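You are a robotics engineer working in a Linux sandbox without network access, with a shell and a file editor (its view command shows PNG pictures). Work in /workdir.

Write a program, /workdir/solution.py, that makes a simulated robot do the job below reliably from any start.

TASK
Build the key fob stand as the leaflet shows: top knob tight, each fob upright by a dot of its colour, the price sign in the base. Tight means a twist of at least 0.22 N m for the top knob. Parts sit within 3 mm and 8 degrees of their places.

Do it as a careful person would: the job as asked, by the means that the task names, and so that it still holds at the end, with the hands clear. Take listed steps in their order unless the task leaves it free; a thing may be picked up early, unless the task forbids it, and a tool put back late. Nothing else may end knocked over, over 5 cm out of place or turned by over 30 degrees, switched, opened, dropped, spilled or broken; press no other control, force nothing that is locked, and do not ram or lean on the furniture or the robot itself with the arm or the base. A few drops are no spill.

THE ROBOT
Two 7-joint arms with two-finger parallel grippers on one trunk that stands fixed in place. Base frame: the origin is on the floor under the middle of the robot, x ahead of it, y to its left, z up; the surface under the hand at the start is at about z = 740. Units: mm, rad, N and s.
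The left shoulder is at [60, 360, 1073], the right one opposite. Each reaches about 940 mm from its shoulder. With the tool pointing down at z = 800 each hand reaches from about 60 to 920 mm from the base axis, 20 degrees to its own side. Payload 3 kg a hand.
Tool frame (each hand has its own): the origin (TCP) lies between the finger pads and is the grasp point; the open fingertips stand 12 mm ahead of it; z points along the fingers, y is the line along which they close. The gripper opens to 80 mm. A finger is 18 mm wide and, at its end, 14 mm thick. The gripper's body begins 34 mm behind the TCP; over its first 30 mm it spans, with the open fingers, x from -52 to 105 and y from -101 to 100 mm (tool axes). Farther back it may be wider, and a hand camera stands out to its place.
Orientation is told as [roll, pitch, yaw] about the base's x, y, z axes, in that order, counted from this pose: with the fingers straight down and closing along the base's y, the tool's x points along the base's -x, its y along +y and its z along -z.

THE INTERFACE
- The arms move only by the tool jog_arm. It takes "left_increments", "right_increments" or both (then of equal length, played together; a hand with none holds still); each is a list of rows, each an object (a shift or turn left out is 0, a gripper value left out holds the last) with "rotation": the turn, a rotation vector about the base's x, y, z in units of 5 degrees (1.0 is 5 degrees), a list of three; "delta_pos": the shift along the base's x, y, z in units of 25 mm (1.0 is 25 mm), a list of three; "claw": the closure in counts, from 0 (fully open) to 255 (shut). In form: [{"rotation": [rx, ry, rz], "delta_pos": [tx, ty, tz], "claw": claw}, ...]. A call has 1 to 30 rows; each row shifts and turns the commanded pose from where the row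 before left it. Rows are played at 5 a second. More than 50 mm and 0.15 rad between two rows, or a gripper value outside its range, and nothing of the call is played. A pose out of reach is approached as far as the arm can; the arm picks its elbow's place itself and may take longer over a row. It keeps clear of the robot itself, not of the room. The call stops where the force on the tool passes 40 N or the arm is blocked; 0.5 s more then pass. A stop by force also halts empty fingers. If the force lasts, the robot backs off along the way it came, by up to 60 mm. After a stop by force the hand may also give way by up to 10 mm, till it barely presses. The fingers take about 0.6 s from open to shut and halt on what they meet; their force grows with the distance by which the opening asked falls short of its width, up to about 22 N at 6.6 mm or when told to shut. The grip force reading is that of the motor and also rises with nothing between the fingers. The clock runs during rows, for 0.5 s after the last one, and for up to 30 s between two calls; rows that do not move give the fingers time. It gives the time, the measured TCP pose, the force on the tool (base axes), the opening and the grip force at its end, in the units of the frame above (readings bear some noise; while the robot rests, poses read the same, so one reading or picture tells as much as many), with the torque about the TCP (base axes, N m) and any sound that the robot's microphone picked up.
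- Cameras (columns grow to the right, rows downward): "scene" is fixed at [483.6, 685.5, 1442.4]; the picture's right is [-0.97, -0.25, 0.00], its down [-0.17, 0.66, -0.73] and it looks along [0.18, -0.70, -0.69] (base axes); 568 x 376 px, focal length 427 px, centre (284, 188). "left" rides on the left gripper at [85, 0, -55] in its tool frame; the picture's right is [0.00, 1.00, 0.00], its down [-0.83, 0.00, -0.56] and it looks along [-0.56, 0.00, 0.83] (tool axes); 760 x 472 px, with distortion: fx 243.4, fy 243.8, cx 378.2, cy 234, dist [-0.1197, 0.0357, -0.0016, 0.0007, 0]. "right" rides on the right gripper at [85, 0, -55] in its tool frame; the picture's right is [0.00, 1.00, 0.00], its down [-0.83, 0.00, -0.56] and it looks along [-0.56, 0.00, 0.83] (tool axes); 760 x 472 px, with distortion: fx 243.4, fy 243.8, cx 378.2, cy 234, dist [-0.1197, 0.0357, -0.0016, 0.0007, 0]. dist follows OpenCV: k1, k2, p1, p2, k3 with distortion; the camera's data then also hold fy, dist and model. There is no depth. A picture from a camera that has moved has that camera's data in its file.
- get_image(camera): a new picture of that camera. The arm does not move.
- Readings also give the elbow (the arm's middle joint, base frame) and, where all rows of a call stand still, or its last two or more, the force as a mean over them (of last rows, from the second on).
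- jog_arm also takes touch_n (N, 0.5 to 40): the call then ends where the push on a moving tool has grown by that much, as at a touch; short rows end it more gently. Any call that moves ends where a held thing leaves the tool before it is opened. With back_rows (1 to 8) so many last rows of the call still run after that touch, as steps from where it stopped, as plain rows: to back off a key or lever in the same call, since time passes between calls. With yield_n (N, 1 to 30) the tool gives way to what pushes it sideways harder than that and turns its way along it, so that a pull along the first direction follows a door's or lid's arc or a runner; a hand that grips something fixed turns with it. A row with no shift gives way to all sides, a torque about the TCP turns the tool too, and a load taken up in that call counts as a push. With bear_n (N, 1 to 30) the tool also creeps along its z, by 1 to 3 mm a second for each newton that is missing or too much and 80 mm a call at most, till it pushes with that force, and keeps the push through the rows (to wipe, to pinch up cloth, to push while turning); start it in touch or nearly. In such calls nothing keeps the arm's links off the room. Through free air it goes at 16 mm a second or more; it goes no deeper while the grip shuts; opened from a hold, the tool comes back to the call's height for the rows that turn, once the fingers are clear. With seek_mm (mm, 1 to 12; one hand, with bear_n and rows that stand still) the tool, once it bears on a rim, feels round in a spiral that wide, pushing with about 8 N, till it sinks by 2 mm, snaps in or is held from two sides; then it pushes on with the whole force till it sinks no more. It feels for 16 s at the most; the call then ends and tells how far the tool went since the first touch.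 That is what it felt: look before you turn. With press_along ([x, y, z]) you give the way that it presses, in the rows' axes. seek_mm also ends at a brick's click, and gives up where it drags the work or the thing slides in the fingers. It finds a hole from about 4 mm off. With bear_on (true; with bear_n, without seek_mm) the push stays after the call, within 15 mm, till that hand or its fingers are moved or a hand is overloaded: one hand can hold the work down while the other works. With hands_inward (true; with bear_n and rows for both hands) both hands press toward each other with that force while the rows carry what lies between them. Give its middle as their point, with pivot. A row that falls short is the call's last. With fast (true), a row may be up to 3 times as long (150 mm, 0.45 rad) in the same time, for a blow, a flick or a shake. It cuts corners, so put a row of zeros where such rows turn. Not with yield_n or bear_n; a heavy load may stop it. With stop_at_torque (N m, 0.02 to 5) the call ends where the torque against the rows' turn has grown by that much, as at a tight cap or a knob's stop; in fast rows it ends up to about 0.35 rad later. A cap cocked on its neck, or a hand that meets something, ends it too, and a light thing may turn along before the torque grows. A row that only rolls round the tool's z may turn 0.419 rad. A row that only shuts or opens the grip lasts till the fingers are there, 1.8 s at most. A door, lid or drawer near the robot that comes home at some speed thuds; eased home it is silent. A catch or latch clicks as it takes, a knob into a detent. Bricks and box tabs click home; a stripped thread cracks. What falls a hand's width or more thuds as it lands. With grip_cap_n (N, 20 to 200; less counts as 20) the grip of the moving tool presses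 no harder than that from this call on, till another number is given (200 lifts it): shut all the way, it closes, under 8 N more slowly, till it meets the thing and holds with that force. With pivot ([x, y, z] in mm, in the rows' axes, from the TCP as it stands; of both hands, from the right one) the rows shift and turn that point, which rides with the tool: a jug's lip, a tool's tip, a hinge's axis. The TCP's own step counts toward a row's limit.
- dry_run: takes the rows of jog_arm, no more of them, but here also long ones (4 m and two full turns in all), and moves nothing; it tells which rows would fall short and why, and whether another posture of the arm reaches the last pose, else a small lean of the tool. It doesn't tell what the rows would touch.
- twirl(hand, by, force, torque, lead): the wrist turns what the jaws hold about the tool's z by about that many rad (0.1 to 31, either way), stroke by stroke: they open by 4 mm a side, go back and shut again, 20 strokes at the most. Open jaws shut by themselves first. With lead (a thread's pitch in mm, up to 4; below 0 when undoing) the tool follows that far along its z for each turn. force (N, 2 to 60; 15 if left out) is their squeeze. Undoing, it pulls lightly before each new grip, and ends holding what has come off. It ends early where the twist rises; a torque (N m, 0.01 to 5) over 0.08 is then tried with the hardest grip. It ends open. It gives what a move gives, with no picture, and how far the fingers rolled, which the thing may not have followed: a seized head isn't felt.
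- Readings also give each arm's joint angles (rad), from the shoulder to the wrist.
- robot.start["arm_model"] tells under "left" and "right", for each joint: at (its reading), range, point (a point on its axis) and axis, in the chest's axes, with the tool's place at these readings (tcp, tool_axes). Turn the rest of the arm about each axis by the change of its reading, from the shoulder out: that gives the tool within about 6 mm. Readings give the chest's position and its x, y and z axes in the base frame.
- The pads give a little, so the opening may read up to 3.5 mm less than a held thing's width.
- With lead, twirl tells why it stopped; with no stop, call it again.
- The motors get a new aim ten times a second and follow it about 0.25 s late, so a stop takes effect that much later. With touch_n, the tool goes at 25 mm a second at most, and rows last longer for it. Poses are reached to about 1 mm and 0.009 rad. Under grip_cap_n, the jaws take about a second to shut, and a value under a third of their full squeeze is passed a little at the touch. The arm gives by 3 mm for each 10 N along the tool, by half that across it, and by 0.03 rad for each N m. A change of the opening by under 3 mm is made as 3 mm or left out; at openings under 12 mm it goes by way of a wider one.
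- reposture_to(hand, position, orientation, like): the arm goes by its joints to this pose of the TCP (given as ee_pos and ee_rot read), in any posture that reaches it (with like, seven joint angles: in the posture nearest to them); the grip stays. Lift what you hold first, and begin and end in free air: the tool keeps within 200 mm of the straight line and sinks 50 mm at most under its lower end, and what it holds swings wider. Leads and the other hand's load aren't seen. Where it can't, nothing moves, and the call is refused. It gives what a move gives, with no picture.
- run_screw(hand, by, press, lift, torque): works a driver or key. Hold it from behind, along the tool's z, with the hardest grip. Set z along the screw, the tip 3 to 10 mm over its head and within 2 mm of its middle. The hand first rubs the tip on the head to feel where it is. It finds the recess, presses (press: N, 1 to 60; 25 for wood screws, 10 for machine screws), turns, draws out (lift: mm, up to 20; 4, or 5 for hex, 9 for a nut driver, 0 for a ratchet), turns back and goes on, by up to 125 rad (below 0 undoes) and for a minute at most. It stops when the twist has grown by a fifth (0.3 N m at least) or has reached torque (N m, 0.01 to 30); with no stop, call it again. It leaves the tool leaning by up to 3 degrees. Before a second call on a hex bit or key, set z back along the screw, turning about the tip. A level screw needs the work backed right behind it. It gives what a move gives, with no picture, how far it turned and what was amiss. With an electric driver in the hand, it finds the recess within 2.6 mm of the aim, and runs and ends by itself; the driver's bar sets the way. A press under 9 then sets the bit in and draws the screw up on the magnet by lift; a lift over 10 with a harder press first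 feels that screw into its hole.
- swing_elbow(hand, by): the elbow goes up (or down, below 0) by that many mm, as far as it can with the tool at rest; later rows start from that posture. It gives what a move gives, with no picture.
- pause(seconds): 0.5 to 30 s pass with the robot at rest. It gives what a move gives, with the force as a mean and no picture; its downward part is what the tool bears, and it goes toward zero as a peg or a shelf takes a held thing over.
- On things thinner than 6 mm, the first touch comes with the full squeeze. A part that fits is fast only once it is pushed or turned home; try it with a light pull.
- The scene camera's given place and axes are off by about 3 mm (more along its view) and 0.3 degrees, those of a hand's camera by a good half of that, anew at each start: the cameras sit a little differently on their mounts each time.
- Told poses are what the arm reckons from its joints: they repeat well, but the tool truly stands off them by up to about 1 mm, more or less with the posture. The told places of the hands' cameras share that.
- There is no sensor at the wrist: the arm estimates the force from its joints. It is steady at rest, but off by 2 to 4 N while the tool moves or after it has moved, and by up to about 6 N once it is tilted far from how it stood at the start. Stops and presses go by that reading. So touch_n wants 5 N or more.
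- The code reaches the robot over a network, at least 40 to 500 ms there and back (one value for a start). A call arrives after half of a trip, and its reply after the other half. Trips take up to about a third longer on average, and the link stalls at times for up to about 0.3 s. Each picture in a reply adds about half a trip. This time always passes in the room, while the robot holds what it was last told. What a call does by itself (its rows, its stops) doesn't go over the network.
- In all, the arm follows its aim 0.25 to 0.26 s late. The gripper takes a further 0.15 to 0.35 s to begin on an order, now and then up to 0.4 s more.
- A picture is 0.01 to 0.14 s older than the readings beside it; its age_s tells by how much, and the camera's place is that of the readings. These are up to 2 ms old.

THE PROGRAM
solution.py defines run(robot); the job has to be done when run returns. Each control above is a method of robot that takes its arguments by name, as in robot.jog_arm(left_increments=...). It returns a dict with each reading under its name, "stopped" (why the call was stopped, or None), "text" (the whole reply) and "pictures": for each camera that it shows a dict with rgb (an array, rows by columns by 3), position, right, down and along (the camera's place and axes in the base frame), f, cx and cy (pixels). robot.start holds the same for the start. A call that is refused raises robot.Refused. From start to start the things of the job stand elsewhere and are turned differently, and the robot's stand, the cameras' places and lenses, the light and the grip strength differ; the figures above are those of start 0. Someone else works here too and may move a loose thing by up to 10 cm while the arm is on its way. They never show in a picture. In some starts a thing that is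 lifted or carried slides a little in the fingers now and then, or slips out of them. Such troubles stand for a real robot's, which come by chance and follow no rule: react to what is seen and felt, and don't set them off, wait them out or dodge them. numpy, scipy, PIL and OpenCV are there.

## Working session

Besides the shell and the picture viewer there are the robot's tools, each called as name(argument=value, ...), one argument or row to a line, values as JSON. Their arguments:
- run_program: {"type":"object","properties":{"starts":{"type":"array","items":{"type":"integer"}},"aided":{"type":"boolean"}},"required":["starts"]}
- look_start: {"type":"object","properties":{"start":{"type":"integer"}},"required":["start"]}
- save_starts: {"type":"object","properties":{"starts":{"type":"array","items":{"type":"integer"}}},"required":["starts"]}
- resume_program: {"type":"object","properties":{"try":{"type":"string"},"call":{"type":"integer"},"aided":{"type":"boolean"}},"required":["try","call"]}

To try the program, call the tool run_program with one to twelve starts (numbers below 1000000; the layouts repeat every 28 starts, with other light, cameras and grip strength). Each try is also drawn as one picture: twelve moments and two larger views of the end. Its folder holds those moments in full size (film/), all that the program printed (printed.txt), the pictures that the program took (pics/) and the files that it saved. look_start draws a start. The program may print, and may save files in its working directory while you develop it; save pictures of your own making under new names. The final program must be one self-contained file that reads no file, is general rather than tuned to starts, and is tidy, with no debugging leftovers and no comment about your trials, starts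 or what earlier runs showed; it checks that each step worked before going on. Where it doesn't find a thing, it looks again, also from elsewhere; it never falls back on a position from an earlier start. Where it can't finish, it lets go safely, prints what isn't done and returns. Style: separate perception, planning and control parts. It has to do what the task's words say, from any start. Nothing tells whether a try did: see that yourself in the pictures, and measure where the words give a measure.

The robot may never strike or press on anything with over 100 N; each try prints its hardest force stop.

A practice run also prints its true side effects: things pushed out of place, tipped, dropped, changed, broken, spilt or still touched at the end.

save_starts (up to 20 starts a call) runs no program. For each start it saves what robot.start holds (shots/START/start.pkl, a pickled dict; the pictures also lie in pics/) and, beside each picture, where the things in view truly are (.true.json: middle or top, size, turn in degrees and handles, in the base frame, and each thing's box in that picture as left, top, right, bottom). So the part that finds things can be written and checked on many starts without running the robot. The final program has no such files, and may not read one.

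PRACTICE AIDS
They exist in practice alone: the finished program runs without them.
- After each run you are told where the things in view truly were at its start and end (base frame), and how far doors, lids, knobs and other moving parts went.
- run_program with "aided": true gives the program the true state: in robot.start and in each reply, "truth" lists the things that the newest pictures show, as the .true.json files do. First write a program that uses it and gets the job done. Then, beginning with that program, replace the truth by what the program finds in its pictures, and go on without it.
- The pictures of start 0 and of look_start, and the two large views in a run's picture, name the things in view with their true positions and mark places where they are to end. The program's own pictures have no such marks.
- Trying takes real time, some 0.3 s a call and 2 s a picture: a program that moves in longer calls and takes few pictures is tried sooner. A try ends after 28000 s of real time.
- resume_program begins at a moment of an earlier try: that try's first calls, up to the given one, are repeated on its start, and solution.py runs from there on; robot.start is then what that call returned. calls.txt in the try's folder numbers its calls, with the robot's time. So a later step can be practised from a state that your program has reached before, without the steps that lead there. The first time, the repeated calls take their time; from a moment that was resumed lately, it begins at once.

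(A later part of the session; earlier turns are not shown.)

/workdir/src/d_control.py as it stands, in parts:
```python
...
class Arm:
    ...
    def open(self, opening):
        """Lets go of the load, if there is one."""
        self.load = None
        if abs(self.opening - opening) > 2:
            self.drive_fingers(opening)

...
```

```bash
cd /workdir && cat src/d_control.py src/e_job.py
```

```text
# =============================================================================
# Control
# =============================================================================

ROWS_PER_CALL = 30
FREE_STRIDE, LOADED_STRIDE = 45.0, 30.0     # mm a row
TOUCH = 6.0                                 # N


class Setback(Exception):
    """A step has not worked out."""


class Arm:
    """One arm with its gripper and camera. What it holds moves along with it."""

    def __init__(self, robot, side):
        self.robot, self.side = robot, side
        self.load, self.grip = None, None
        self.read(robot.start)
        self.aim = self.pose
        self.camera = Camera(robot.start["pictures"][side], self.pose)
        self.easy_joints = robot.start[f"{side}_joint angles"]
        self.shoulder = (np.array(robot.start["arm_model"][side]["point"][0]) @ robot.start["chest axes"]
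                         + robot.start["chest position"])
        self.rest_pose = tool_pose((390, 540 * np.sign(self.shoulder[1]), TABLE_Z + 340))

    def read(self, reply, aim=None):
        """`aim` is where the call has left the commanded pose, unless it has stopped."""
        attitude = Rotation.from_euler("xyz", reply[f"{self.side}_ee_rot"]).as_rotvec(degrees=True)
        self.pose = motion(np.r_[reply[f"{self.side}_ee_pos"], attitude]) @ TOOL_DOWN
        self.opening, self.twist = reply[f"{self.side}_width"], reply[f"{self.side}_wrist_torque"][2]
        stopped = reply["stopped"] or ""
        if aim is None or stopped and "row's line" not in stopped:
            aim = self.pose
        self.aim = raised(aim, self.pose[2, 3] - aim[2, 3]) if stopped else aim
        if self.load:
            self.load.move_to(self.pose @ inverse(self.grip))
            if self.opening < self.load.grip_width - 8:
                lost, self.load = self.load, None
                raise Setback(f"the {lost.name} has slipped from the fingers")
        return stopped

    def is_at(self, pose, distance=4.0, angle=2.5):
        offset, spin = step_between(self.pose, pose)
        return length(offset) < distance and length(spin) < angle

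    def picture(self):
        return self.robot.get_image(camera=self.side)["pictures"][self.side], self.opening

    def look(self):
        return self.camera.view(*self.picture())

    def rows(self, poses, **extra):
        steps = [step_between(*pair) for pair in zip([self.aim, *poses], poses)]
        return {f"{self.side}_increments": [{"delta_pos": (offset / 25).tolist(), "rotation": (spin / 5).tolist(), **extra}
                                            for offset, spin in steps]}

    def play(self, poses, **options):
        """Gives the reason for a stop, if there is one."""
        for first in range(0, len(poses), ROWS_PER_CALL):
            batch = poses[first:first + ROWS_PER_CALL]
            stopped = self.read(self.robot.jog_arm(**self.rows(batch), **options), batch[-1])
            if stopped:
                return stopped
        return ""

    def drive_fingers(self, opening):
        self.read(self.robot.jog_arm(**self.rows([self.aim], claw=round(255 * (1 - opening / 80)))), self.aim)

    def path(self, corners, stride, **options):
        return [pose for pair in zip([self.aim, *corners], corners)
                for pose in Reach(self.shoulder).between(*pair, stride, **options)]

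    def can_follow(self, corners):
        stride = 50.0
        while len(poses := self.path(corners, stride, swing=stride / 4)) > ROWS_PER_CALL:
            stride *= 1.2
        return not poses or "fall short" not in self.robot.dry_run(**self.rows(poses))["text"]

    def move(self, corners, stride=None, swing=7.5):
        """Goes through free air, from corner to corner."""
        stride = stride or (LOADED_STRIDE if self.load else FREE_STRIDE)
        stopped = self.play(self.path(corners, stride, swing=swing, eased=True))
        if stopped or not self.is_at(corners[-1], 6):
            raise Setback(f"the {self.side} arm has not got to its aim ({stopped or 'out of reach'})")

    def feel(self, pose, stride, touch=TOUCH):
        """Goes toward the pose until something is in the way; gives the height that is left."""
        for _ in range(4):
            before = self.pose[2, 3]
            stopped = self.play(self.path([pose], stride), touch_n=touch)
            left = self.pose[2, 3] - pose[2, 3]
            if not stopped or left < 1.5 or before - self.pose[2, 3] < 3:
                break
            # The force reading drifts on the way, so a touch counts once it comes twice at one place.
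            self.play([raised(self.aim, 2)])
        return left

    def open(self, opening):
        """Lets go of the load, if there is one."""
        self.load = None
        if abs(self.opening - opening) > 2:
            self.drive_fingers(opening)

    def grasp(self, body, grip):
        """Shuts the fingers on a body; they centre it, so only offsets along their faces remain."""
        offset, spin = step_between(np.eye(4), inverse(body.pose @ grip) @ self.pose)
        self.drive_fingers(0)
        if not -3.5 < self.opening - body.grip_width < 1.5:
            self.open(body.grip_width + FINGER_ROOM)
            raise Setback(f"the fingers have missed the {body.name}")
        self.hold(body, grip @ motion(np.r_[offset, spin] * (1, 0, 1, 0, 1, 0)))

    def hold(self, body, grip):
        self.load, self.grip = body, grip
        body.move_to(self.pose @ inverse(grip))

    def run_down(self):
        """Turns what is between the fingers along a 1 mm thread; tells whether it has met its seat."""
        return bool(self.read(self.robot.twirl(hand=self.side, by=31, force=30, torque=0.2, lead=1.0)))

    def wring(self, pose, torque):
        """Turns clockwise while pressing down, which keeps the work from turning; tells whether the torque is met."""
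        idle = [self.twist]
        self.move([pose])
        idle.append(self.twist)
        self.drive_fingers(0)
        self.play([self.aim] * 8, bear_n=15)
        rest, twists = np.median(idle + [self.twist]), [0.0, 0.0]
        while np.mean(twists[-2:]) < torque and len(twists) < 24:
            steps = [self.aim @ turn("z", angle) for angle in (2, 4, 4, 4)]
            if self.play(steps, bear_n=15):
                break
            twists.append(self.twist - rest)
        self.aim = self.pose
        self.open(self.opening + FINGER_ROOM)
        return np.mean(twists[-2:]) >= torque


# =============================================================================
# The job
# =============================================================================

TRIES = 5
KNOB_TORQUE = 0.45      # N m
SURVEY_SPOTS = {"left": ((540, 170), (700, 130), (740, 400), (540, 470)),
                "right": ((540, -130), (700, -70), (740, -330), (540, -430))}
# Where to feel for a hole that was missed, in mm along the part's own axes.
PECKS = ((0, 0), (0.8, 0), (-0.8, 0), (0, 0.9), (0, -0.9), (1.6, 0), (-1.6, 0), (0.8, 0.9), (-0.8, 0.9),
         (0.8, -0.9), (-0.8, -0.9), (2.4, 0), (-2.4, 0))


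class Job:
    def __init__(self, robot):
        self.arms = {side: Arm(robot, side) for side in ("left", "right")}
        self.bench = Bench()
        self.planner = Planner(self.bench, {side: arm.shoulder for side, arm in self.arms.items()})
        self.to_place = [*self.bench.stack, *self.bench.fobs, self.bench.sign]
        self.knob_tight = False

    # ---- the steps of the leaflet ----

    def build(self):
        bench = self.bench
        self.survey()
        for part in bench.stack:
            self.persist(self.thread, part)
        self.persist(self.tighten_knob)
        groups = [(fob_seats(bench, colour), [fob for fob in bench.fobs if colour in fob.name]) for colour in FOB_PLACES]
        groups.append(([Seat(bench.base, SIGN_SLOT, SLOT_DEPTH)], [bench.sign]))
        for index, (seats, parts) in enumerate(groups):
            for part in parts:
                self.persist(self.slot_in, part, [later for later, _ in groups[index:]])

    def persist(self, step, *arguments):
        for _ in range(TRIES):
            try:
                return step(*arguments)
            except Setback as setback:
                print(f"Trying again, as {setback}.")
                self.free_hands()
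        raise Setback(f"{TRIES} tries have failed")

    def thread(self, part):
        """Puts the next part on the post."""
        spot = self.planner.better_spot(self.bench.stack[self.bench.stack.index(part):])
        if spot is not None:
            self.move_base(spot)
        seats = [stack_seat(self.bench, part)]
        transfer = self.choose(self.planner.transfers(part, seats))
        if not transfer:
            self.carry_out(self.choose(self.planner.relays(part, seats)))
            transfer = self.choose(self.planner.transfers(part, seats))
        self.carry_out(transfer)

    def tighten_knob(self):
        knob, seat = self.bench.knob, stack_seat(self.bench, self.bench.knob)
        side, pose = self.planner.knob_grip()
        arm = self.arms[side]
        self.reach_for(arm, self.bench.base, inverse(self.bench.base.pose) @ pose, knob.grip_width)
        tight = any(arm.run_down() and arm.wring(shift(*arm.pose[:3, 3] - pose[:3, 3]) @ pose, KNOB_TORQUE)
                    for _ in range(7))
        self.withdraw(arm)
        knob.move_to(seat.pose(-KNOB_THREAD))
        if not tight:
            raise Setback("the knob does not come tight")
        self.confirm(arm, knob)
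        self.knob_tight = True

    def slot_in(self, part, groups):
        """Sets a fob or the sign in a slot of the first group; the others are still to come."""
        transfer = self.choose(self.planner.transfers(part, groups[0]))
        if not transfer:
            self.turn_stand(groups)
            transfer = self.choose(self.planner.transfers(part, groups[0]))
        self.carry_out(transfer)
        groups[0].remove(transfer.seat)

    # ---- looking ----

    def survey(self):
        for height in (325, 290, 360):
            views = []
            for side, arm in self.arms.items():
                self.overhead(arm, tool_pose((*arm.pose[:2, 3], TABLE_Z + height)))
                self.overhead(arm, arm.rest_pose)
            for side, arm in self.arms.items():
                shots = []
                for spot in SURVEY_SPOTS[side]:
                    self.overhead(arm, tool_pose((*spot, TABLE_Z + height)))
                    shots.append(arm.picture())
                self.overhead(arm, arm.rest_pose)
                arm.camera.calibrate(shots)
                views += [arm.camera.view(*shot) for shot in shots]
            missing = self.bench.survey(views)
            if not missing:
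                return
        raise Setback("these are not to be seen: " + ", ".join(thing.name for thing in missing))

    def find(self, body):
        """Looks for a body from several sides around the place where it last was."""
        views = []
        sides = sorted(self.arms, key=lambda side: length(self.arms[side].shoulder - body.middle))
        for side, aside in itertools.product(sides, (0, 50, -50)):
            pose = self.planner.viewpoint(side, body.middle, aside, above=170)
            if self.try_travel(self.arms[side], pose):
                views.append(self.arms[side].look())
                if len(views) >= 2 and self.bench.search(body, views, standing(body), 260):
                    return
        raise Setback(f"the {body.name} is not to be seen")

    def measure(self, arm, body):
        """Measures a body from where the hand is. If it has been moved, it is looked for."""
        view, whole = arm.look(), self.bench.whole_of(body)
        if not (self.bench.refine(whole, [view]) and (body is whole or self.bench.refine(body, [view], FINE))):
            if not arm.load:
                self.find(whole)
            raise Setback(f"the {body.name} is not where it was")
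        return view

    def confirm(self, arm, part):
        """Makes sure that a part sits where it was put."""
        if part in self.bench.stack:
            self.travel(arm, self.planner.viewpoint(arm.side, part.middle))
        if not self.bench.sits(part, [arm.look()]):
            raise Setback(f"the {part.name} does not sit in its place")

    # ---- moving about ----

    def overhead(self, arm, pose):
        if not arm.is_at(pose):
            arm.move([pose])

    def route(self, arm, pose):
        return self.planner.route(arm.side, arm.aim, pose, arm.opening, arm.load)

    def make_way_for(self, arm):
        for other in self.arms.values():
            if other is not arm and not other.is_at(other.rest_pose):
                other.move(self.route(other, other.rest_pose))

    def travel(self, arm, pose):
        self.make_way_for(arm)
        arm.move(self.route(arm, pose))

    def try_travel(self, arm, pose):
        self.make_way_for(arm)
        possible = arm.can_follow(self.route(arm, pose))
        if possible:
            self.travel(arm, pose)
        return possible

    def withdraw(self, arm):
        arm.move([self.planner.hover(arm.aim, round(arm.opening))], 15)

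    def free_hands(self):
        """Sets down what a hand still holds, and takes the hands out from between things."""
        for arm in self.arms.values():
            if arm.load:
                self.set_down(arm)

    def set_down(self, arm):
        part = arm.load
        self.travel(arm, self.origin.pose(self.origin.entry + 20) @ arm.grip)
        self.insert(arm, self.origin, 0, 0)

    # ---- handling the parts ----

    def choose(self, transfers):
        """The first of these transfers that the robot says it can follow."""
        for transfer in transfers[:12]:
            arm = self.arms[transfer.side]
            self.make_way_for(arm)
            if arm.can_follow(self.planner.whole_route(transfer, arm.pose)):
                return transfer
        return None

    def carry_out(self, transfer):
        if not transfer:
            raise Setback("no arm can take the next part to its place")
        arm, part, seat = self.arms[transfer.side], transfer.part, transfer.seat
        standoff = seat.entry + STUD_TOP - POST_TOP + 8
        hides_view = "tier" in part.name
        if hides_view and seat.host:
            self.travel(arm, transfer.place_pose(standoff))
            self.measure(arm, seat.host)
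        self.reach_for(arm, part, transfer.grip, part.grip_width)
        self.origin = present_seat(self.bench, part)
        arm.grasp(part, transfer.grip)
        self.bench.set_host(part, None)
        arm.move([raised(arm.aim, self.origin.entry + 6)], 6)
        self.travel(arm, transfer.place_pose(standoff))
        view = arm.look() if hides_view or not seat.host else self.measure(arm, seat.host)
        arm.hold(part, self.bench.grip_seen(part, view, arm.grip))
        self.insert(arm, seat, transfer.spin, transfer.drop)
        self.confirm(arm, part)
        if seat.host:
            self.to_place.remove(part)

    def reach_for(self, arm, body, grip, width):
        """Brings the open fingers around a body, after a look at it from just above."""
        opening = width + FINGER_ROOM
        self.travel(arm, self.planner.hover(body.pose @ grip, opening))
        arm.open(opening)
        self.measure(arm, body)
        pose = levelled(body.pose) @ grip
        arm.move([raised(pose, arm.aim[2, 3] - pose[2, 3])])
        if arm.feel(pose, 5, 9) > 2:
            self.withdraw(arm)
            raise Setback(f"something is in the way of the fingers at the {body.name}")

    def insert(self, arm, seat, spin, drop):
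        """Lowers the load into its seat, feeling about for the hole if need be, and lets go."""
        part = arm.load
        for peck in PECKS:
            seated = seat.pose() @ turn("z", spin) @ shift(*peck) @ arm.grip
            arm.move([raised(seated, arm.aim[2, 3] - seated[2, 3])])
            if arm.feel(raised(seated, max(seat.entry - 12, -1)), 3) < 4:
                break
            arm.play([raised(arm.aim, 4)])
        else:
            raise Setback(f"the {part.name} does not go into its place")
        if seat.slides:
            arm.feel(raised(seated, drop), 5, 9)
        arm.open(part.grip_width + FINGER_ROOM)
        part.move_to(seat.pose() @ turn("z", spin))
        self.bench.set_host(part, seat.host)
        self.withdraw(arm)

    # ---- handling the stand ----

    def move_base(self, spot):
        base = self.bench.base
        goal = shift(*(spot - base.pose[:2, 3])) @ base.pose
        for side, grip in self.planner.post_grips(goal)[:12]:
            arm = self.arms[side]
            self.make_way_for(arm)
            if arm.can_follow(self.route(arm, base.pose @ grip) + [goal @ grip]):
                return self.shift_stand(arm, grip, 14, goal)
        raise Setback("no arm can move the base")

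    def turn_stand(self, groups):
        base = self.bench.base
        for spot in self.planner.stand_spots(STAND_SWEEP)[:1]:
            angle = self.planner.stand_turn(spot, groups)
            side, pose = self.planner.knob_grip(angle, spot)
            goal = shift(*spot, TABLE_Z) @ turn("z", bearing(base.pose[:3, 0]) - angle)
            return self.shift_stand(self.arms[side], inverse(levelled(base.pose)) @ pose, self.bench.knob.grip_width, goal)
        raise Setback("there is no room to turn the stand")

    def shift_stand(self, arm, grip, width, goal):
        """Lifts the stand a little and sets it down at the goal."""
        base = self.bench.base
        base.grip_width = width
        self.reach_for(arm, base, grip, width)
        height = arm.pose[2, 3]
        arm.grasp(base, grip)
        end = goal @ arm.grip
        end = raised(end, height - end[2, 3])
        arm.move([raised(arm.aim, STAND_LIFT + 3), raised(end, STAND_LIFT + 3)], 10, 5)
        arm.feel(raised(end, -3), 3, 14)
        arm.open(width + FINGER_ROOM)
        base.move_to(goal)
        self.withdraw(arm)
        self.travel(arm, self.planner.viewpoint(arm.side, base.middle))
        self.measure(arm, base)

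    def finish(self):
        self.free_hands()
        self.make_way_for(None)


def run(robot):
    job = Job(robot)
    try:
        job.build()
    except (Setback, robot.Refused) as trouble:
        print(f"Stopped, as {trouble}.")
    job.finish()
    undone = [f"{part.name} not in place" for part in job.to_place] + ["knob not tight"] * (not job.knob_tight)
    print("Not done: " + ", ".join(undone) + "." if undone else "The key fob stand is built.")
```

```bash
cd /workdir && cat dev/trace.py dev/skip.py dev/build.sh dev/lg dev/w.py; ls runs | tail -30
```

```text
# ---- dev tracing ----
import builtins, pickle, time, traceback, sys
np.set_printoptions(precision=1, suppress=True, linewidth=250)
_log = open('log.txt', 'w'); _T0 = time.time(); _S = dict(t=0, n=0, job=None, depth=0, pics=0)
def L(*a): builtins.print('%4d %5.0f' % (_S['n'], _S['t']), ' ' * _S['depth'], *a, file=_log, flush=True)
def print(*a): L('PRINT', *a); builtins.print('[%d]' % _S['n'], *[str(x)[:150] for x in a])
def _p(T): return np.r_[T[:3, 3], Rotation.from_matrix(T[:3, :3]).as_euler('xyz', degrees=True)]
def _f(x):
    if isinstance(x, np.ndarray): return str(_p(x @ TOOL_DOWN if x[2, 2] < -0.3 else x)) if x.shape == (4, 4) else str(x)
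    if isinstance(x, Body): return x.name
    if isinstance(x, Arm): return x.side
    if isinstance(x, Transfer): return 'T(%s %s c%.1f pick%s place%s drop%.0f)' % (x.side, x.part.name, x.cost, _f(x.pick_pose()), _f(x.place_pose(0)), x.drop)
    if isinstance(x, (list, tuple)): return '[' + ','.join(_f(y) for y in x[:3]) + (',..%d]' % len(x) if len(x) > 3 else ']')
    if isinstance(x, (float, np.floating)): return '%.2f' % x
    if isinstance(x, (str, int, bool, np.bool_, np.integer, type(None))): return str(x)
    return type(x).__name__
def _wrap(cls, name, enter=True):
    f = getattr(cls, name, None)
    if f is None: return
    def g(self, *a, **k):
        if enter: L('>', name, *[_f(x) for x in a][:0 if name == 'choose' else 9])
        _S['depth'] += 1
        try: r = f(self, *a, **k)
        finally: _S['depth'] -= 1
        if not enter: L('=', name, *[_f(x) for x in a][:0 if name == 'choose' else 1], '->', _f(r))
        return r
    setattr(cls, name, g)
for _n in 'survey thread tighten_knob slot_in find confirm set_down carry_out reach_for insert move_base turn_stand shift_stand finish inspect recover'.split(): _wrap(Job, _n)
_wrap(Job, 'choose', False)
for _n in 'feel run_down wring'.split(): _wrap(Arm, _n, False)
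for _n in 'survey search sits'.split(): _wrap(Bench, _n, False)
for _n in 'better_spot stand_turn'.split(): _wrap(Planner, _n, False)
_fit = fit
def fit(body, views, others, spread, frame=None):
    pose, support = _fit(body, views, others, spread, frame)
    who = sys._getframe(1).f_code.co_name
    if who not in ('sightings', 'calibrate'):
        o, s = step_between(body.pose, pose)
        if frame is not None: o, s = o @ frame[:3, :3], s @ frame[:3, :3]
        L('fit', who, body.name, 'pic', _S['pics'], _p(pose), 'd', np.array2string(np.r_[o, s], precision=2), 'sup %.2f' % support,
          'pres', _f(presence(body, views, others)) if who != 'grip_seen' else '')
    return pose, support
def _state():
    j = _S['job']; b = j.bench
    return dict(poses=[x.pose for x in b.bodies], hosts=[b.bodies.index(b.host_of(x)) if b.host_of(x) else None for x in b.bodies],
                cams={s: (a.camera.to_tool, a.camera.mount_error, a.camera.table_tone) for s, a in j.arms.items()},
                arms={s: (a.pose, a.opening, b.bodies.index(a.load) if a.load else None, a.grip) for s, a in j.arms.items()},
                todo=[b.bodies.index(x) for x in j.to_place], tight=j.knob_tight, n=_S['n'], pic=_S['pics'])
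_init = Job.__init__
def _init2(self, robot): _S['job'] = self; _init(self, robot)
Job.__init__ = _init2
_states = []
class _Spy:
    def __init__(s, r): s._r = r; s.start = r.start; s.Refused = r.Refused
    def __getattr__(s, name):
        def call(**k):
            try: d = getattr(s._r, name)(**k)
            except s.Refused as e: L('REFUSED', name, e); raise
            _S['n'] += 1; _S['t'] = d.get('t', _S['t'])
            side = k.get('hand') or k.get('camera') or ('left' if 'left_increments' in k else 'right')
            if name == 'get_image':
                _S['pics'] += 1; st = _state(); st['side'] = side
                st['cam'] = {a: b for a, b in d['pictures'][side].items() if a != 'rgb'}; _states.append(st); L('pic', _S['pics'], side)
            elif name == 'dry_run':
                if 'fall short' in d['text'] or _S['n'] < 40: L('dry', len(k[side + '_increments']), d['text'][:250])
            else:
                g = lambda key: np.array(d[side + '_' + key])
                L(name[:3], side[0], len(k.get(side + '_increments', ())), {a: b for a, b in k.items() if 'incr' not in a and a != 'hand'} or '', g('ee_pos'), np.degrees(g('ee_rot')),
                  'F', g('contact_force'), 'Tz %.2f' % g('wrist_torque')[2], 'w', g('width'), 'q', g('joint angles'), (d['stopped'] or '')[:110], d.get('heard', ''),
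                  [l for l in d['text'].split('\n') if not l.startswith(('left', 'right', 'chest', 't:'))] if name == 'twirl' else '')
                if d.get('heard'): _S.setdefault('heard', []).append((_S['n'], str(d['heard'])[:25]))
            return d
        return call
_run = run
def run(robot):
    try: _run(_Spy(robot))
    except Exception: L(traceback.format_exc()); builtins.print(traceback.format_exc()[-700:])
    finally:
        b = _S['job'].bench
        pickle.dump(dict(states=_states, clutter=b.clutter, table=b.table, end=_state()), open('states.pkl', 'wb'))
        builtins.print('calls', _S['n'], 'pics', _S['pics'], 'sim', _S['t'], 'real %.0f' % (time.time() - _T0), 'heard', [n for n, _ in _S.get('heard', [])])

# dev: photograph and skip what has slipped
def _persist(self, step, *arguments):
    for _ in range(3):
        try:
            return step(*arguments)
        except Setback as setback:
            print(str(setback))
            if 'slipped' in str(setback) and 'base' not in str(setback):
                part = arguments[0]
                part.move_to(shift(*part.pose[:2, 3], TABLE_Z))
                if part in self.bench.stack:
                    self.find(part); continue
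                for aside in (0, 60, -60):
                    arm = self.arms['right']; arm.open(80)
                    if self.try_travel(arm, self.planner.viewpoint('right', part.middle, aside, 40, 130)): arm.look()
                return
            self.free_hands()
    raise Setback("tries have failed")
Job.persist = _persist
#!/bin/sh
cd /workdir
if [ "$1" = final ]; then cat src/*.py > solution.py; else cat src/*.py dev/trace.py "$@" > solution.py; fi
python3 -c "import ast;ast.parse(open('solution.py').read())" && wc -l solution.py
#!/bin/sh
# lg RUN FROM TO [all]
f=$(ls -d /workdir/runs/*$1 | tail -1)/log.txt
awk -v a=${2:-0} -v b=${3:-99999} '($1>=a && $1<=b && $1~/^[0-9]/)' $f | { if [ -z "$4" ]; then awk '!/ jog | pic [0-9]+ (l|r)|> reach_for|> carry_out|> confirm|better_spot.*None/ || /stopped|thud|click|crack/'; else cat; fi; } | sed -E 's/ +/ /g; s/\[ /[/g; s/ \]/]/g; s/-0\. /0 /g; s/stopped in row/STOP/; s/the force on the tool changed by as much as was asked.*/touch/; s/\((left|right) hand\)://; s/.touch_n.: /t/' | { if [ "$4" = q ]; then cat; else sed -E 's/ q \[[^]]*\]//'; fi; } | cut -d" " -f2,4- | cut -c1-${W:-170}
import sys,pickle,json,glob,time,numpy as np,cv2
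np.set_printoptions(precision=2,suppress=True,linewidth=200)
for _f in sorted(glob.glob('/workdir/src/*.py')): exec(compile(open(_f).read(),_f,'exec'),globals())
def save(n,rgb): cv2.imwrite('/workdir/tmp/'+n,np.ascontiguousarray(np.asarray(rgb)[...,::-1]))
def gam(im,g=0.7): return (255*(np.clip(im,0,255)/255.)**g).astype(np.uint8)
M3={'left':[-1.84,.76,-4.37,-2.02,.5,.54],'right':[-1.11,1.66,4.73,.04,.29,-2.67]}
def tool(l):
    T=np.eye(4); T[:3,:3]=l['R']; T[:3,3]=l['p']; return T
def view3(l,tone=(4.6,-.06,-.1)):
    v=View(l['pic'],make_hand(l['w'],tool(l)),np.zeros(3),np.array(tone,np.float32)); m=np.array(M3[l['side']])
    v.origin=v.origin+v.axes.T@m[:3]; v.axes=Rotation.from_rotvec(m[3:]/1000).as_matrix().T@v.axes; return v
def overlay(v,bodies,others=(),z=3,size=None,allv=False):
    if allv: P=np.vstack([apply(b.pose,s.edges(1.5,apply(inverse(b.pose),v.origin))[0]) for b in bodies for s in b.solids])
    else: P=visible_edges(v,bodies,Scene(list(bodies)+[o for o in others if o not in bodies]+[v.hand]))[0]
    uv=v.project(P); uv=uv[v.shows(uv)]
    c=(uv.min(0)+uv.max(0))/2 if len(uv) else np.array([380,236.])
    if size: z=min(8,size/(np.ptp(uv,axis=0).max()+20)) if len(uv) else 1; w=h=size
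    else: w,h=(int(k*z) for k in v.rgb.shape[1::-1]); c=np.array(v.rgb.shape[1::-1])/2
    A=np.array([[z,0,w/2-z*c[0]],[0,z,h/2-z*c[1]]])
    im=gam(cv2.warpAffine(v.rgb,A,(w,h),flags=cv2.INTER_CUBIC),0.6)
    for p in uv*z+A[:,2]: cv2.circle(im,(int(round(p[0])),int(round(p[1]))),1,(255,255,0),-1)
    return im
def grid(ims,n):
    ims=list(ims)+[np.zeros_like(ims[0])]*(-len(ims)%n)
    return np.vstack([np.hstack(ims[k:k+n]) for k in range(0,len(ims),n)])
def truth(layout):
    T={}
    for c in ('scene','left','right'):
        for t in json.load(open(f'/workdir/shots/{layout%28}/pics/000_{c}.true.json'))['things']:
            l=T.setdefault(t['name'],[])
            if not any(np.allclose(t['centre'],o['centre'],atol=2) for o in l): l.append(t)
    return T
def at(x,y,yaw=0,z=740): return shift(x,y,z)@turn('z',yaw)
def show(T): return np.r_[T[:3,3],Rotation.from_matrix(T[:3,:3]).as_euler('xyz',degrees=True)]
def survey(s):
    S=pickle.load(open(f'/workdir/data/survey{s}.pkl','rb')); st=pickle.load(open(f'/workdir/shots/{s%28}/start.pkl','rb')); V=[]
    for side in ('left','right'):
        c=Camera(st['pictures'][side],tool(dict(p=st[side+'_ee_pos'],R=Rotation.from_euler('xyz',st[side+'_ee_rot']).as_matrix()@np.diag([-1.,1,-1]))))
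        sh=[(l['pic'],l['w']) for l in S if l['side']==side]; c.calibrate(sh); V+=[c.view(*x) for x in sh]
    return V
def kit(): return [make_base(),make_rack(),make_tier('large tier',190),make_tier('small tier',112),make_holder(),make_sleeve('orange sleeve','orange',44),make_sleeve('long sleeve','walnut',54),make_sleeve('short sleeve','walnut',20),make_knob()]
def render(v,bodies):
    px=np.stack(np.meshgrid(np.arange(760),np.arange(472)),-1)
    flat=cv2.undistortPointsIter(((px-v.centre)/v.focal).reshape(-1,1,2),np.eye(3),v.distortion,None,None,(3,30,1e-7))
    d,c=Scene(bodies).cast(v.origin,unit(np.c_[flat[:,0],np.ones(len(flat))])@v.axes); return d.reshape(472,760),c.reshape(472,760)
def world(s):
    P=pickle.load(open(f'/workdir/data/poses{s}.pkl','rb')); K=kit()
    for b in K: b.move_to(P[b.name])
    return K
SH={'left':np.array([60,360,1073.]),'right':np.array([60,-360,1073.])}
def ang(T): return Rotation.from_matrix((T@TOOL_DOWN)[:3,:3]).as_euler('xyz',degrees=True).round().astype(int)[1:]
def desc(t): return f"{t.side[0]} c{t.cost:.1f} {ang(t.pick_pose())}>{ang(t.place_pose(0))[1]} d{t.drop:.0f}"
009_start19
009_start21
010_start28
010_start29
010_start30
010_start31
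010_start32
010_start33
010_start34
010_start35
010_start36
010_start37
010_start38
010_start39
011_start3
012_start28
013_start28
014_start28
015_start40
015_start41
015_start42
015_start43
015_start44
015_start45
015_start46
015_start47
015_start48
015_start49
015_start50
015_start51
```

View /workdir/start0/pics/000_scene.png

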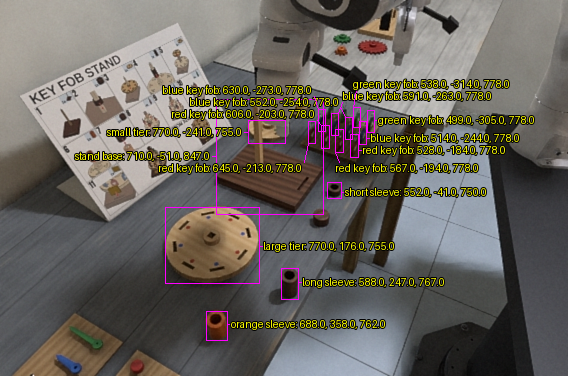

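```bash
cd /workdir && ls runs/015_start43 runs/015_start43/film | head -40; W=200 dev/lg start43 60 130 a | head -90
```

```text
runs/015_start43:
calls.txt
film
film.png
log.txt
pics
printed.txt
solution.py
states.pkl

runs/015_start43/film:
00_0s.png
01_25s.png
02_66s.png
03_88s.png
04_119s.png
05_147s.png
06_206s.png
07_260s.png
08_322s.png
09_397s.png
10_617s.png
11_738s.png
60 jog l 19 [728.5 428.8 795.1] [0.1 0. -110.3] F [-0.5 0.3 1.3] Tz 0.23 w 80.1 
61 jog l 1 [728.6 428.8 795.4] [0.1 0.1 -110.3] F [-0.2 0.4 1.5] Tz 0.22 w 47.9 
62 pic 13 left
62 fit refine large tier pic 13 [728.7 429.9 740.5 0.1 -0.3 69.7] d [0.9 0.45 0.54 0.3 -0.05 0.02] sup 0.86 pres 0.99
63 jog l 1 [729.2 429.6 795.2] [0.1 0.1 -110.3] F [-0.4 0.5 1.2] Tz 0.19 w 47.9 
64 jog l 5 {t9} [729.6 429.3 771.3] [0.1 0.1 -110.3] F [0.1 0.5 0.7] Tz 0.22 w 47.9 
64 = feel [728.7 429.9 772.5 0. 0. -110.3] -> -1.24
65 jog l 1 [729.4 429. 770.9] [0.1 0.1 -110.3] F [0.6 0.7 0.8] Tz 0.24 w 33.6 
66 jog l 4 [728.9 429.3 775.5] [0. 0. -110.3] F [-0.4 0.5 -4.] Tz 0.08 w 33.6 
67 jog l 26 [721.4 107.7 993.1] [0. 0. -148.] F [-0.2 -0.2 -2.] Tz 0.29 w 33.6 
68 pic 14 left
68 fit grip_seen large tier pic 14 [721.5 108. 963.5 0.2 -0.2 32.] d [0.13 -0.21 -1.17 0.24 0.01 0.02] sup 0.82 pres 
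68 > insert left Seat -90 111.02
69 jog l 1 [721.5 107.9 993.4] [0. 0. -148.] F [-0.1 -0.3 -2.] Tz 0.26 w 33.6 
70 jog l 13 {t6.0} [721.1 108.3 965.2] [0. -0.1 -148.] F [-0.2 0.2 -1.9] Tz 0.38 w 33.6 STOP 12  touch
71 jog l 1 [721.9 107.7 967.4] [0. 0. -148.] F [-0.7 0.1 -2.9] Tz 0.21 w 33.6 
72 jog l 3 {t6.0} [721.4 107.8 958.8] [0. 0. -148.] F [-0.1 0.6 -2.2] Tz 0.22 w 33.6 
72 = feel [720. 108.3 958.8 0. -0.2 -148.1] -> -0.01
73 jog l 7 {t9} [721.5 107.7 926.2] [0. 0. -148.] F [-0.3 -0.2 -1.6] Tz 0.37 w 33.6 
73 = feel [720. 108.3 925.8 0. -0.2 -148.1] -> 0.37
74 jog l 1 [721.6 107.7 926.5] [0. 0. -148.] F [-0.2 0.2 0.] Tz 0.27 w 47.6 thud 
75 jog l 5 [721.4 107.8 951.] [0. 0. -148.] F [-0.1 -0.2 0.1] Tz 0.12 w 47.6 
75 > confirm left large tier
76 jog l 29 [619.1 146.4 918.8] [0. -0.2 -20.9] F [0. 1. 0.9] Tz 0.25 w 47.6 
77 pic 15 left
77 fit sits large tier pic 15 [720.8 107.5 784.2 0.2 0.2 31.9] d [0.77 -0.85 0.15 0.06 0.29 0.05] sup 0.89 pres 0.96
77 = sits large tier -> True
77 > thread long sleeve
77 = better_spot [long sleeve,small tier,orange sleeve,..4] -> None
78 = choose -> T(left long sleeve c0.9 pick[542.8 352.3 788. 0. 15. 30.] place[720. 108.3 862.1 0. 15. 31.9] drop65)
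78 > carry_out T(left long sleeve c0.9 pick[542.8 352.3 788. 0. 15. 30.] place[720. 108.3 862.1 0. 15. 31.9] drop65)
78 > reach_for left long sleeve [0. 0. 48. 0 15. 30.] 32
79 jog l 13 [544.4 351.3 816.1] [-0.1 15. 30.] F [-0.9 0.6 1.8] Tz 0.26 w 47.6 
80 pic 16 left
80 fit refine long sleeve pic 16 [544. 352.7 739.8 0. 0 0.] d [1.16 0.38 -0.23 0.03 -0.02 0.] sup 0.85 pres 0.87
81 jog l 1 [545.5 351.4 815.9] [0. 15. 29.9] F [-1.2 0.9 0.4] Tz 0.26 w 47.6 
82 jog l 6 {t9} [545.7 351.4 788.1] [0. 15. 29.9] F [-1.8 1.3 0.2] Tz 0.25 w 47.6 
82 = feel [544. 352.7 787.8 0. 15. 30.] -> 0.33
83 jog l 1 [545.7 351.3 788.3] [0. 15. 29.9] F [-1.6 1.1 0.2] Tz 0.25 w 31.6 
84 jog l 4 [545.4 351.3 793.6] [0. 15. 29.9] F [-0.7 0.9 -0.5] Tz 0.05 w 31.6 
85 jog l 26 [721.7 106.9 1010.9] [0.1 15. 32.] F [-1.3 0.7 1.2] Tz 0.26 w 31.6 
86 pic 17 left
86 fit refine base pic 17 [721.6 108.2 740.4 -0.1 -0.1 121.7] d [0.71 -1.36 0.38 -0.25 0.24 -0.2] sup 0.87 pres 0.90
86 fit grip_seen long sleeve pic 17 [721.3 106.7 962.9 -0.1 -0.1 1.9] d [-0.33 -0.1 -0.4 0.21 -0.06 0.16] sup 0.71 pres 
86 > insert left Seat 240 64.82
87 jog l 1 [724.2 106.9 1012.] [0.1 14.9 31.5] F [-2.2 0.6 0.2] Tz 0.17 w 31.6 
88 jog l 12 {t6.0} [723.7 106.7 987.2] [0.1 14.9 31.5] F [-0.8 0.3 0.7] Tz 0.25 w 31.6 STOP 11  touch
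89 jog l 1 [723.7 106.5 989.5] [0. 14.9 31.5] F [-1.1 -0.8 -0.2] Tz 0.08 w 31.6 
90 jog l 5 {t6.0} [723.3 107.1 986.8] [0.1 14.9 31.5] F [-1. -0.3 0.8] Tz 0.07 w 31.6 STOP 3  touch
90 = feel [722.3 108.3 976.8 0. 15. 31.7] -> 10.03
91 jog l 1 [723.7 107. 991.2] [0.1 14.9 31.5] F [-1. 0.5 0.1] Tz 0.02 w 31.6 
92 jog l 1 [725. 107.4 990.9] [0.1 14.9 31.5] F [-1.8 1.3 0.5] Tz 0.16 w 31.6 
93 jog l 5 {t6.0} [725. 107.3 988.3] [0.1 14.9 31.5] F [-1. 0.4 0.5] Tz 0.12 w 31.6 STOP 4  touch
93 = feel [723.1 108.3 976.8 0. 15. 31.7] -> 11.53
94 jog l 1 [724.8 107.2 992.1] [0.1 14.9 31.5] F [-0.7 0.4 -0.3] Tz 0.09 w 31.6 
95 jog l 1 [723.4 107. 992.1] [0. 14.9 31.4] F [-1.7 0. -0.4] Tz 0.08 w 31.6 
96 jog l 6 {t6.0} [723.3 107.4 986.6] [0.1 15. 31.5] F [-0.8 0.2 0.] Tz 0.17 w 31.6 STOP 5  touch
97 jog l 1 [723.3 107.3 989.2] [0. 14.9 31.5] F [-1.1 0. 0.3] Tz 0.12 w 31.6 
98 jog l 4 {t6.0} [723.2 107.8 986.4] [0.1 14.9 31.5] F [-1. 0.3 0.5] Tz 0.13 w 31.6 STOP 3  touch
98 = feel [721.5 108.3 976.8 0. 15. 31.7] -> 9.63
99 jog l 1 [722.6 106.7 990.4] [0.1 14.9 31.5] F [-1.5 -0.6 -0.3] Tz 0.13 w 31.6 
100 jog l 1 [723.8 107.9 990.6] [0.1 14.9 31.4] F [-1.9 -1. 0.] Tz 0.13 w 31.6 
101 jog l 5 {t6.0} [723.1 108. 986.5] [0.1 15. 31.5] F [-1.2 -0.6 0.9] Tz 0.28 w 31.6 STOP 4  touch
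102 jog l 1 [724.1 107.4 988.5] [0.1 14.9 31.5] F [-1.7 0.7 -0.4] Tz 0.24 w 31.6 
103 jog l 4 {t6.0} [723.6 107.8 986.9] [0.1 15. 31.5] F [-1.5 -0.2 0.6] Tz 0.25 w 31.6 STOP 3  touch
103 = feel [722.3 109.2 976.8 0. 15. 31.7] -> 10.13
104 jog l 1 [723.6 107.6 991.] [0. 14.9 31.5] F [-1. -0.6 -0.7] Tz 0.14 w 31.6 
105 jog l 1 [724. 106.1 990.4] [0.1 14.9 31.5] F [-0.9 0.3 -0.7] Tz 0.22 w 31.4 
106 jog l 5 {t6.0} [724. 106.6 987.6] [0.1 14.9 31.5] F [-0.9 -0.3 1.3] Tz 0.34 w 31.6 STOP 3  touch
106 = feel [722.3 107.4 976.8 0. 15. 31.7] -> 10.83
107 jog l 1 [724. 106.6 991.3] [0.1 14.9 31.5] F [-1. -0.5 -0.5] Tz 0.16 w 31.4 
108 jog l 1 [725.4 106.9 991.] [0.1 15. 31.5] F [-0.9 -0.7 0.2] Tz 0.25 w 31.4 
109 jog l 5 {t6.0} [725. 107.1 988.4] [0.1 15. 31.5] F [-1.7 -0.5 -0.2] Tz 0.19 w 31.4 STOP 4  touch
109 = feel [723.9 108.4 976.8 0. 15. 31.7] -> 11.63
110 jog l 1 [725.1 107. 992.5] [0.1 14.9 31.5] F [-0.4 0. -0.9] Tz 0.16 w 31.4 
111 jog l 1 [722.8 107.3 992.9] [0. 14.9 31.4] F [-1.4 0.1 0.4] Tz 0.23 w 31.4 
112 jog l 6 {t6.0} [722.8 108. 986.2] [0.1 14.9 31.5] F [-1.5 0.8 1.3] Tz 0.41 w 31.4 STOP 5  touch
113 jog l 1 [722.3 107. 988.3] [0. 14.9 31.4] F [-0.9 0.7 -1.1] Tz 0.22 w 31.4 
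114 jog l 4 {t6.0} [722.3 107.7 986.3] [0.1 14.9 31.5] F [-0.4 1.2 -0.8] Tz 0.21 w 31.4 STOP 3  touch
114 = feel [720.7 108.3 976.8 0. 15. 31.7] -> 9.53
115 jog l 1 [723. 107.1 990.5] [0. 14.9 31.4] F [-0.9 0.5 -0.4] Tz 0.23 w 31.4 
116 jog l 1 [724.9 108.2 989.9] [0.1 15. 31.5] F [-2. 0.3 -0.4] Tz 0.23 w 31.4 
117 jog l 5 {t6.0} [724.5 108.2 987.8] [0.1 14.9 31.5] F [-2.1 -0.7 0.2] Tz 0.25 w 31.4 STOP 4  touch
117 = feel [723.1 109.2 976.8 0. 15. 31.7] -> 11.03
118 jog l 1 [724.5 108.2 992.1] [0.1 14.9 31.5] F [-1.2 0. -0.6] Tz 0.13 w 31.4 
119 jog l 1 [723.4 107.8 992.1] [0. 14.9 31.5] F [-0.7 0.7 0.4] Tz 0.15 w 31.4 
120 jog l 6 {t6.0} [722.7 108.2 986.1] [0.1 14.9 31.5] F [-0.4 0. 1.2] Tz 0.33 w 31.4 STOP 5  touch
121 jog l 1 [723. 108.1 988.3] [0. 14.9 31.5] F [0. -0.1 -0.2] Tz 0.16 w 31.4 
122 jog l 4 {t6.0} [722.8 108.3 985.7] [0.1 14.9 31.5] F [-0.7 0.5 0.6] Tz 0.22 w 31.4 STOP 4  touch
122 = feel [721.5 109.2 976.8 0. 15. 31.7] -> 8.93
```

```bash
cd /workdir && sed -n 60,66p runs/015_start43/calls.txt | cut -c1-400; W=200 dev/lg start43 0 59 a | grep -v fit | cut -c1-150 | head -80
```

```text
60 123.5 s jog_arm
61 124.9 s jog_arm
62 125.2 s get_image
63 126.4 s jog_arm
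64 128.2 s jog_arm
65 130.1 s jog_arm
66 131.7 s jog_arm
0 > survey
1 jog l 5 [520.2 235.9 1064.7] [0. 0. 0.] F [-0.6 0.3 -0.7] Tz 0.04 w 80.1 
2 jog l 11 [389.8 540. 1079.1] [-0.1 0. 0.] F [-0.4 -0.8 1.1] Tz 0.18 w 80.1 
3 jog r 4 [544.7 -148.3 1065.6] [0. 0. 0.] F [0.8 1.1 -0.4] Tz -0.18 w 80.1 
4 jog r 13 [389.6 -540.7 1080.] [0. 0. 0.1] F [1.4 0.8 -0.4] Tz -0.01 w 80.1 
5 jog l 12 [539.7 170.3 1063.3] [0. 0. 0.] F [-0.8 -0.2 0.4] Tz 0.14 w 80.1 
6 pic 1 left
7 jog l 7 [699.8 130.2 1063.8] [0.1 0.1 0.] F [-0.9 0.2 -0.4] Tz 0.25 w 80.1 
8 pic 2 left
9 jog l 10 [740.2 401.2 1064.] [0. 0. 0.] F [0.3 -1.1 0.2] Tz 0.17 w 80.1 
10 pic 3 left
11 jog l 8 [539.9 470.7 1064.1] [0. -0.1 0.] F [-0.1 -0.5 1.] Tz 0.07 w 80.1 
12 pic 4 left
13 jog l 7 [390.6 540.5 1079.4] [0. -0.1 0.] F [0.3 -0.9 0.6] Tz 0.12 w 80.1 
14 jog r 13 [540.3 -129.9 1064.9] [-0.1 0.1 0.1] F [0.8 -1.1 1.] Tz -0.13 w 80.1 
15 pic 5 right
16 jog r 7 [701.1 -70.8 1064.8] [-0.1 0.1 0.1] F [0.7 0. 0.] Tz -0.08 w 80.1 
17 pic 6 right
18 jog r 9 [740.9 -330.2 1065.3] [0. 0. 0.1] F [0. -1.1 -0.3] Tz -0.08 w 80.1 
19 pic 7 right
20 jog r 8 [541. -430.9 1064.8] [0. -0.1 0.] F [1.2 0. -0.5] Tz -0.10 w 80.1 
21 pic 8 right
22 jog r 8 [390.3 -540.4 1080.4] [0. -0.1 0.1] F [1. 0.1 -0.6] Tz -0.07 w 80.1 
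22 = survey [View,View,View,..8] -> []
22 > thread short sleeve
22 = better_spot [short sleeve,large tier,long sleeve,..6] -> None
23 dry 26 every row is in reach
23 = choose -> T(right short sleeve c2.9 pick[563.3 133.4 758. 0. 15. 165.] place[717.9 107.2 782. 0. 15. -177.8] drop145)
23 > carry_out T(right short sleeve c2.9 pick[563.3 133.4 758. 0. 15. 165.] place[717.9 107.2 782. 0. 15. -177.8] drop145)
23 > reach_for right short sleeve [0. 0. 18. 0. 15. 165.] 32
24 jog r 30 [564.2 132.7 1010.7] [-0.3 14.9 164.8] F [2.1 -0.7 1.1] Tz -0.23 w 80.1 
25 jog r 7 [564.8 133.2 783.8] [-0.2 14.8 164.8] F [1.1 -1. -1.3] Tz 0.06 w 80.1 
26 jog r 1 [564.9 133. 783.3] [-0.1 15.3 164.8] F [1.9 -0.1 1.1] Tz -0.01 w 45.9 
27 pic 9 right
28 jog r 1 [566. 134.2 783.8] [0. 15.3 164.8] F [2. -1.5 0.4] Tz 0.04 w 45.9 
29 jog r 6 {t9} [566. 134.3 757.8] [0. 15.3 164.8] F [0.6 0. 0.8] Tz 0.02 w 45.9 
29 = feel [564.2 134.2 757.1 0. 15. 165.] -> 0.70
30 jog r 1 [566. 134.2 757.9] [-0.1 15.3 164.8] F [0.5 -0.1 0.8] Tz 0.03 w 30.8 
31 jog r 4 [565.7 133.9 764.] [-0.1 15.3 164.8] F [0.9 0.7 0.5] Tz -0.34 w 30.8 
32 jog r 21 [720.1 106.7 981.9] [0.2 15. -177.6] F [1.7 0.1 1.1] Tz -0.07 w 30.8 
33 pic 10 right
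33 > insert right Seat -105 144.80
34 jog r 4 [724. 108.2 982.2] [-0.3 11.3 -177.7] F [0.5 -1. 0.] Tz -0.01 w 30.8 
35 jog r 12 {t6.0} [724.3 108.2 955.4] [-0.3 11.3 -177.6] F [0.6 -1.2 0.2] Tz 0.02 w 30.5 STOP 12  touch
36 jog r 1 [724.1 108.4 957.9] [-0.3 11.3 -177.6] F [1.4 0. -0.1] Tz -0.09 w 30.5 
37 jog r 4 {t6.0} [724.2 108.2 955.4] [-0.3 11.3 -177.6] F [3.5 -0.5 0.8] Tz 0.08 w 30.5 STOP 4  touch
37 = feel [722.1 108.5 945.8 -0.2 11.3 -177.7] -> 9.59
38 jog r 1 [724.2 108.3 959.2] [-0.3 11.3 -177.6] F [2. -0.8 -0.5] Tz -0.07 w 30.5 
39 jog r 1 [724.3 108.2 959.2] [-0.3 11.3 -177.6] F [1.8 -0.9 -0.2] Tz -0.08 w 30.5 
40 jog r 5 {t6.0} [724.3 107.9 955.5] [-0.3 11.3 -177.6] F [0.8 -0.4 0.1] Tz -0.11 w 30.5 STOP 4  touch
41 jog r 1 [724.4 108.1 957.6] [-0.3 11.3 -177.6] F [0.5 0.3 -0.2] Tz -0.21 w 30.5 
42 jog r 4 {t6.0} [724.3 108.3 955.1] [-0.3 11.3 -177.6] F [1.5 0. 0.3] Tz -0.16 w 30.5 STOP 3  touch
42 = feel [722.8 108.7 945.8 -0.2 11.3 -177.7] -> 9.29
43 jog r 1 [724.5 108.3 959.7] [-0.3 11.3 -177.6] F [1.2 -0.6 -0.1] Tz -0.28 w 30.5 
44 jog r 1 [724.1 107.5 959.4] [-0.3 11.3 -177.7] F [2.4 -0.1 0.] Tz -0.27 w 30.5 
45 jog r 5 {t6.0} [723. 108. 953.5] [-0.3 11.3 -177.6] F [0.4 -1.1 -1.2] Tz 0.14 w 30.5 STOP 4  touch
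46 jog r 1 [723.5 107.9 956.2] [-0.3 11.3 -177.7] F [0.7 -0.5 -0.1] Tz -0.04 w 30.5 
47 jog r 4 {t6.0} [723. 108. 953.1] [-0.3 11.3 -177.6] F [1.9 0.9 -0.8] Tz 0.10 w 30.5 STOP 3  touch
48 jog r 1 [723.1 108. 955.8] [-0.3 11.3 -177.6] F [1.7 0.4 -0.3] Tz -0.05 w 30.5 
49 jog r 4 {t6.0} [723. 108.1 946.2] [-0.3 11.3 -177.7] F [2.3 0.1 1.2] Tz 0.06 w 30.5 
49 = feel [721.3 108.2 945.8 -0.2 11.3 -177.7] -> 0.39
50 jog r 4 {t9} [723. 108.1 943.5] [-0.2 11.4 -177.7] F [3.1 -0.3 -0.6] Tz 0.04 w 30.5 STOP 3  touch
50 = feel [721.3 108.2 926.6 -0.2 11.3 -177.7] -> 16.89
51 jog r 1 [723. 108.1 943.6] [-0.2 11.4 -177.7] F [3.1 -0.6 -0.4] Tz 0.05 w 46.5 
52 jog r 5 [723.2 108.1 968.7] [-0.3 11.4 -177.7] F [1.7 1. 0.2] Tz -0.14 w 46.5 
52 > confirm right short sleeve
53 jog r 30 [631.3 44.4 899.8] [-0.3 0.1 35.7] F [1.3 -1.1 1.5] Tz -0.10 w 46.5 
54 jog r 1 [631.2 44.4 893.9] [-0.3 0. 35.7] F [-0.6 0.6 -0.3] Tz -0.07 w 46.5 
55 pic 11 right
55 = sits short sleeve -> True
55 > thread large tier
55 = better_spot [large tier,long sleeve,small tier,..5] -> None
56 jog r 25 [392.2 -541. 1080.2] [0.2 0. 0.3] F [1.9 -0.4 1.2] Tz -0.07 w 46.5 
57 = choose -> T(left large tier c3.5 pick[727.8 429.4 772. 0 0. -110.3] place[719. 108.3 815.3 0. 0. -147.6] drop111)
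57 > carry_out T(left large tier c3.5 pick[727.8 429.4 772. 0 0. -110.3] place[719. 108.3 815.3 0. 0. -147.6] drop111)
58 jog l 23 [719.7 107.4 993.1] [0. 0. -147.6] F [-0.6 0.2 0.8] Tz 0.17 w 80.1 
59 pic 12 left
59 > reach_for left large tier [0. 0. 32. 0. 0. 180.] 34
```

```bash
cd /workdir && cp solution.py /tmp/sol_dev_prev.py && cat > solution.py <<'EOF'
import numpy as np, pickle
def run(robot):
    rng = np.random.default_rng(0)
    cum = np.array(robot.start['left_ee_pos'], float); home = cum.copy()
    log = []
    def go(kind, d, n, **k):
        nonlocal cum
        row = {'delta_pos': (np.array(d) / 25 / n).tolist()}
        if 'claw' in k: row['claw'] = k.pop('claw')
        r = robot.jog_arm(left_increments=[row] * n + [{'delta_pos': [0, 0, 0]}] * k.pop('still', 0), **k)
        cum = cum + d
        log.append((kind, np.array(d), cum.copy(), np.array(r['left_ee_pos']), r['stopped'], r['text']))
    for i in range(25): go('big', home + rng.uniform(-60, 60, 3) - cum, 6)
    for i in range(12): go('zero', np.zeros(3), 1)
    for i in range(12): go('claw', np.zeros(3), 1, claw=int(100 * (i % 2)))
    for i in range(25): go('small', rng.uniform(-1.5, 1.5, 3), 1)
    for i in range(20): go('touch', np.array([0, 0, 20 * (-1) ** i]), 5, touch_n=9)
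    for i in range(20): go('still', home + rng.uniform(-60, 60, 3) - cum, 6, still=4)
    for i in range(10): go('stop', np.array([0, 0, 20 * (-1) ** i]), 5, touch_n=0.5)
    pickle.dump(log, open('aim.pkl', 'wb'))
EOF
```

```text
(no output)
```

run_program(
  starts=[43],
)

```text
start 43: the program ran to its end; ended at 210 s after 124 calls; force stops 0; side effects: none; picture: runs/016_start43/film.png
truly, at the start (base frame, mm): stand base middle [735.0, 83.0, 847.0], turned 32.0 degrees; short sleeve middle [564.0, 134.0, 750.0], turned -26.0 degrees; long sleeve middle [543.0, 352.0, 767.0], turned 96.0 degrees; orange sleeve middle [808.0, 249.0, 762.0], turned -84.0 degrees; large tier middle [729.0, 429.0, 755.0], turned 160.0 degrees; small tier middle [915.0, -172.0, 755.0], turned 161.0 degrees; red key fob middle [563.0, -74.0, 778.0], turned -90.0 degrees; blue key fob middle [563.0, -136.0, 778.0], turned -90.0 degrees; red key fob middle [603.0, -74.0, 778.0], turned -90.0 degrees; blue key fob middle [603.0, -136.0, 778.0], turned -90.0 degrees; red key fob middle [643.0, -74.0, 778.0], turned -90.0 degrees; blue key fob middle [643.0, -136.0, 778.0], turned -90.0 degrees; red key fob middle [683.0, -74.0, 778.0], turned -90.0 degrees; blue key fob middle [683.0, -136.0, 778.0], turned -90.0 degrees; green key fob middle [564.0, -198.0, 778.0], turned -90.0 degrees; green key fob middle [604.0, -198.0, 778.0], turned -90.0 degrees
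truly, at the end (base frame, mm): stand base middle [735.0, 83.0, 847.0], turned 32.0 degrees; short sleeve middle [564.0, 134.0, 750.0], turned -26.0 degrees; long sleeve middle [543.0, 352.0, 767.0], turned 96.0 degrees; orange sleeve middle [808.0, 249.0, 762.0], turned -84.0 degrees; large tier middle [729.0, 429.0, 755.0], turned 160.0 degrees; small tier middle [915.0, -172.0, 755.0], turned 161.0 degrees; red key fob middle [563.0, -74.0, 778.0], turned -90.0 degrees; blue key fob middle [563.0, -136.0, 778.0], turned -90.0 degrees; red key fob middle [603.0, -74.0, 778.0], turned -90.0 degrees; blue key fob middle [603.0, -136.0, 778.0], turned -90.0 degrees; red key fob middle [643.0, -74.0, 778.0], turned -90.0 degrees; blue key fob middle [643.0, -136.0, 778.0], turned -90.0 degrees; red key fob middle [683.0, -74.0, 778.0], turned -90.0 degrees; blue key fob middle [683.0, -136.0, 778.0], turned -90.0 degrees; green key fob middle [564.0, -198.0, 778.0], turned -90.0 degrees; green key fob middle [604.0, -198.0, 778.0], turned -90.0 degrees
```

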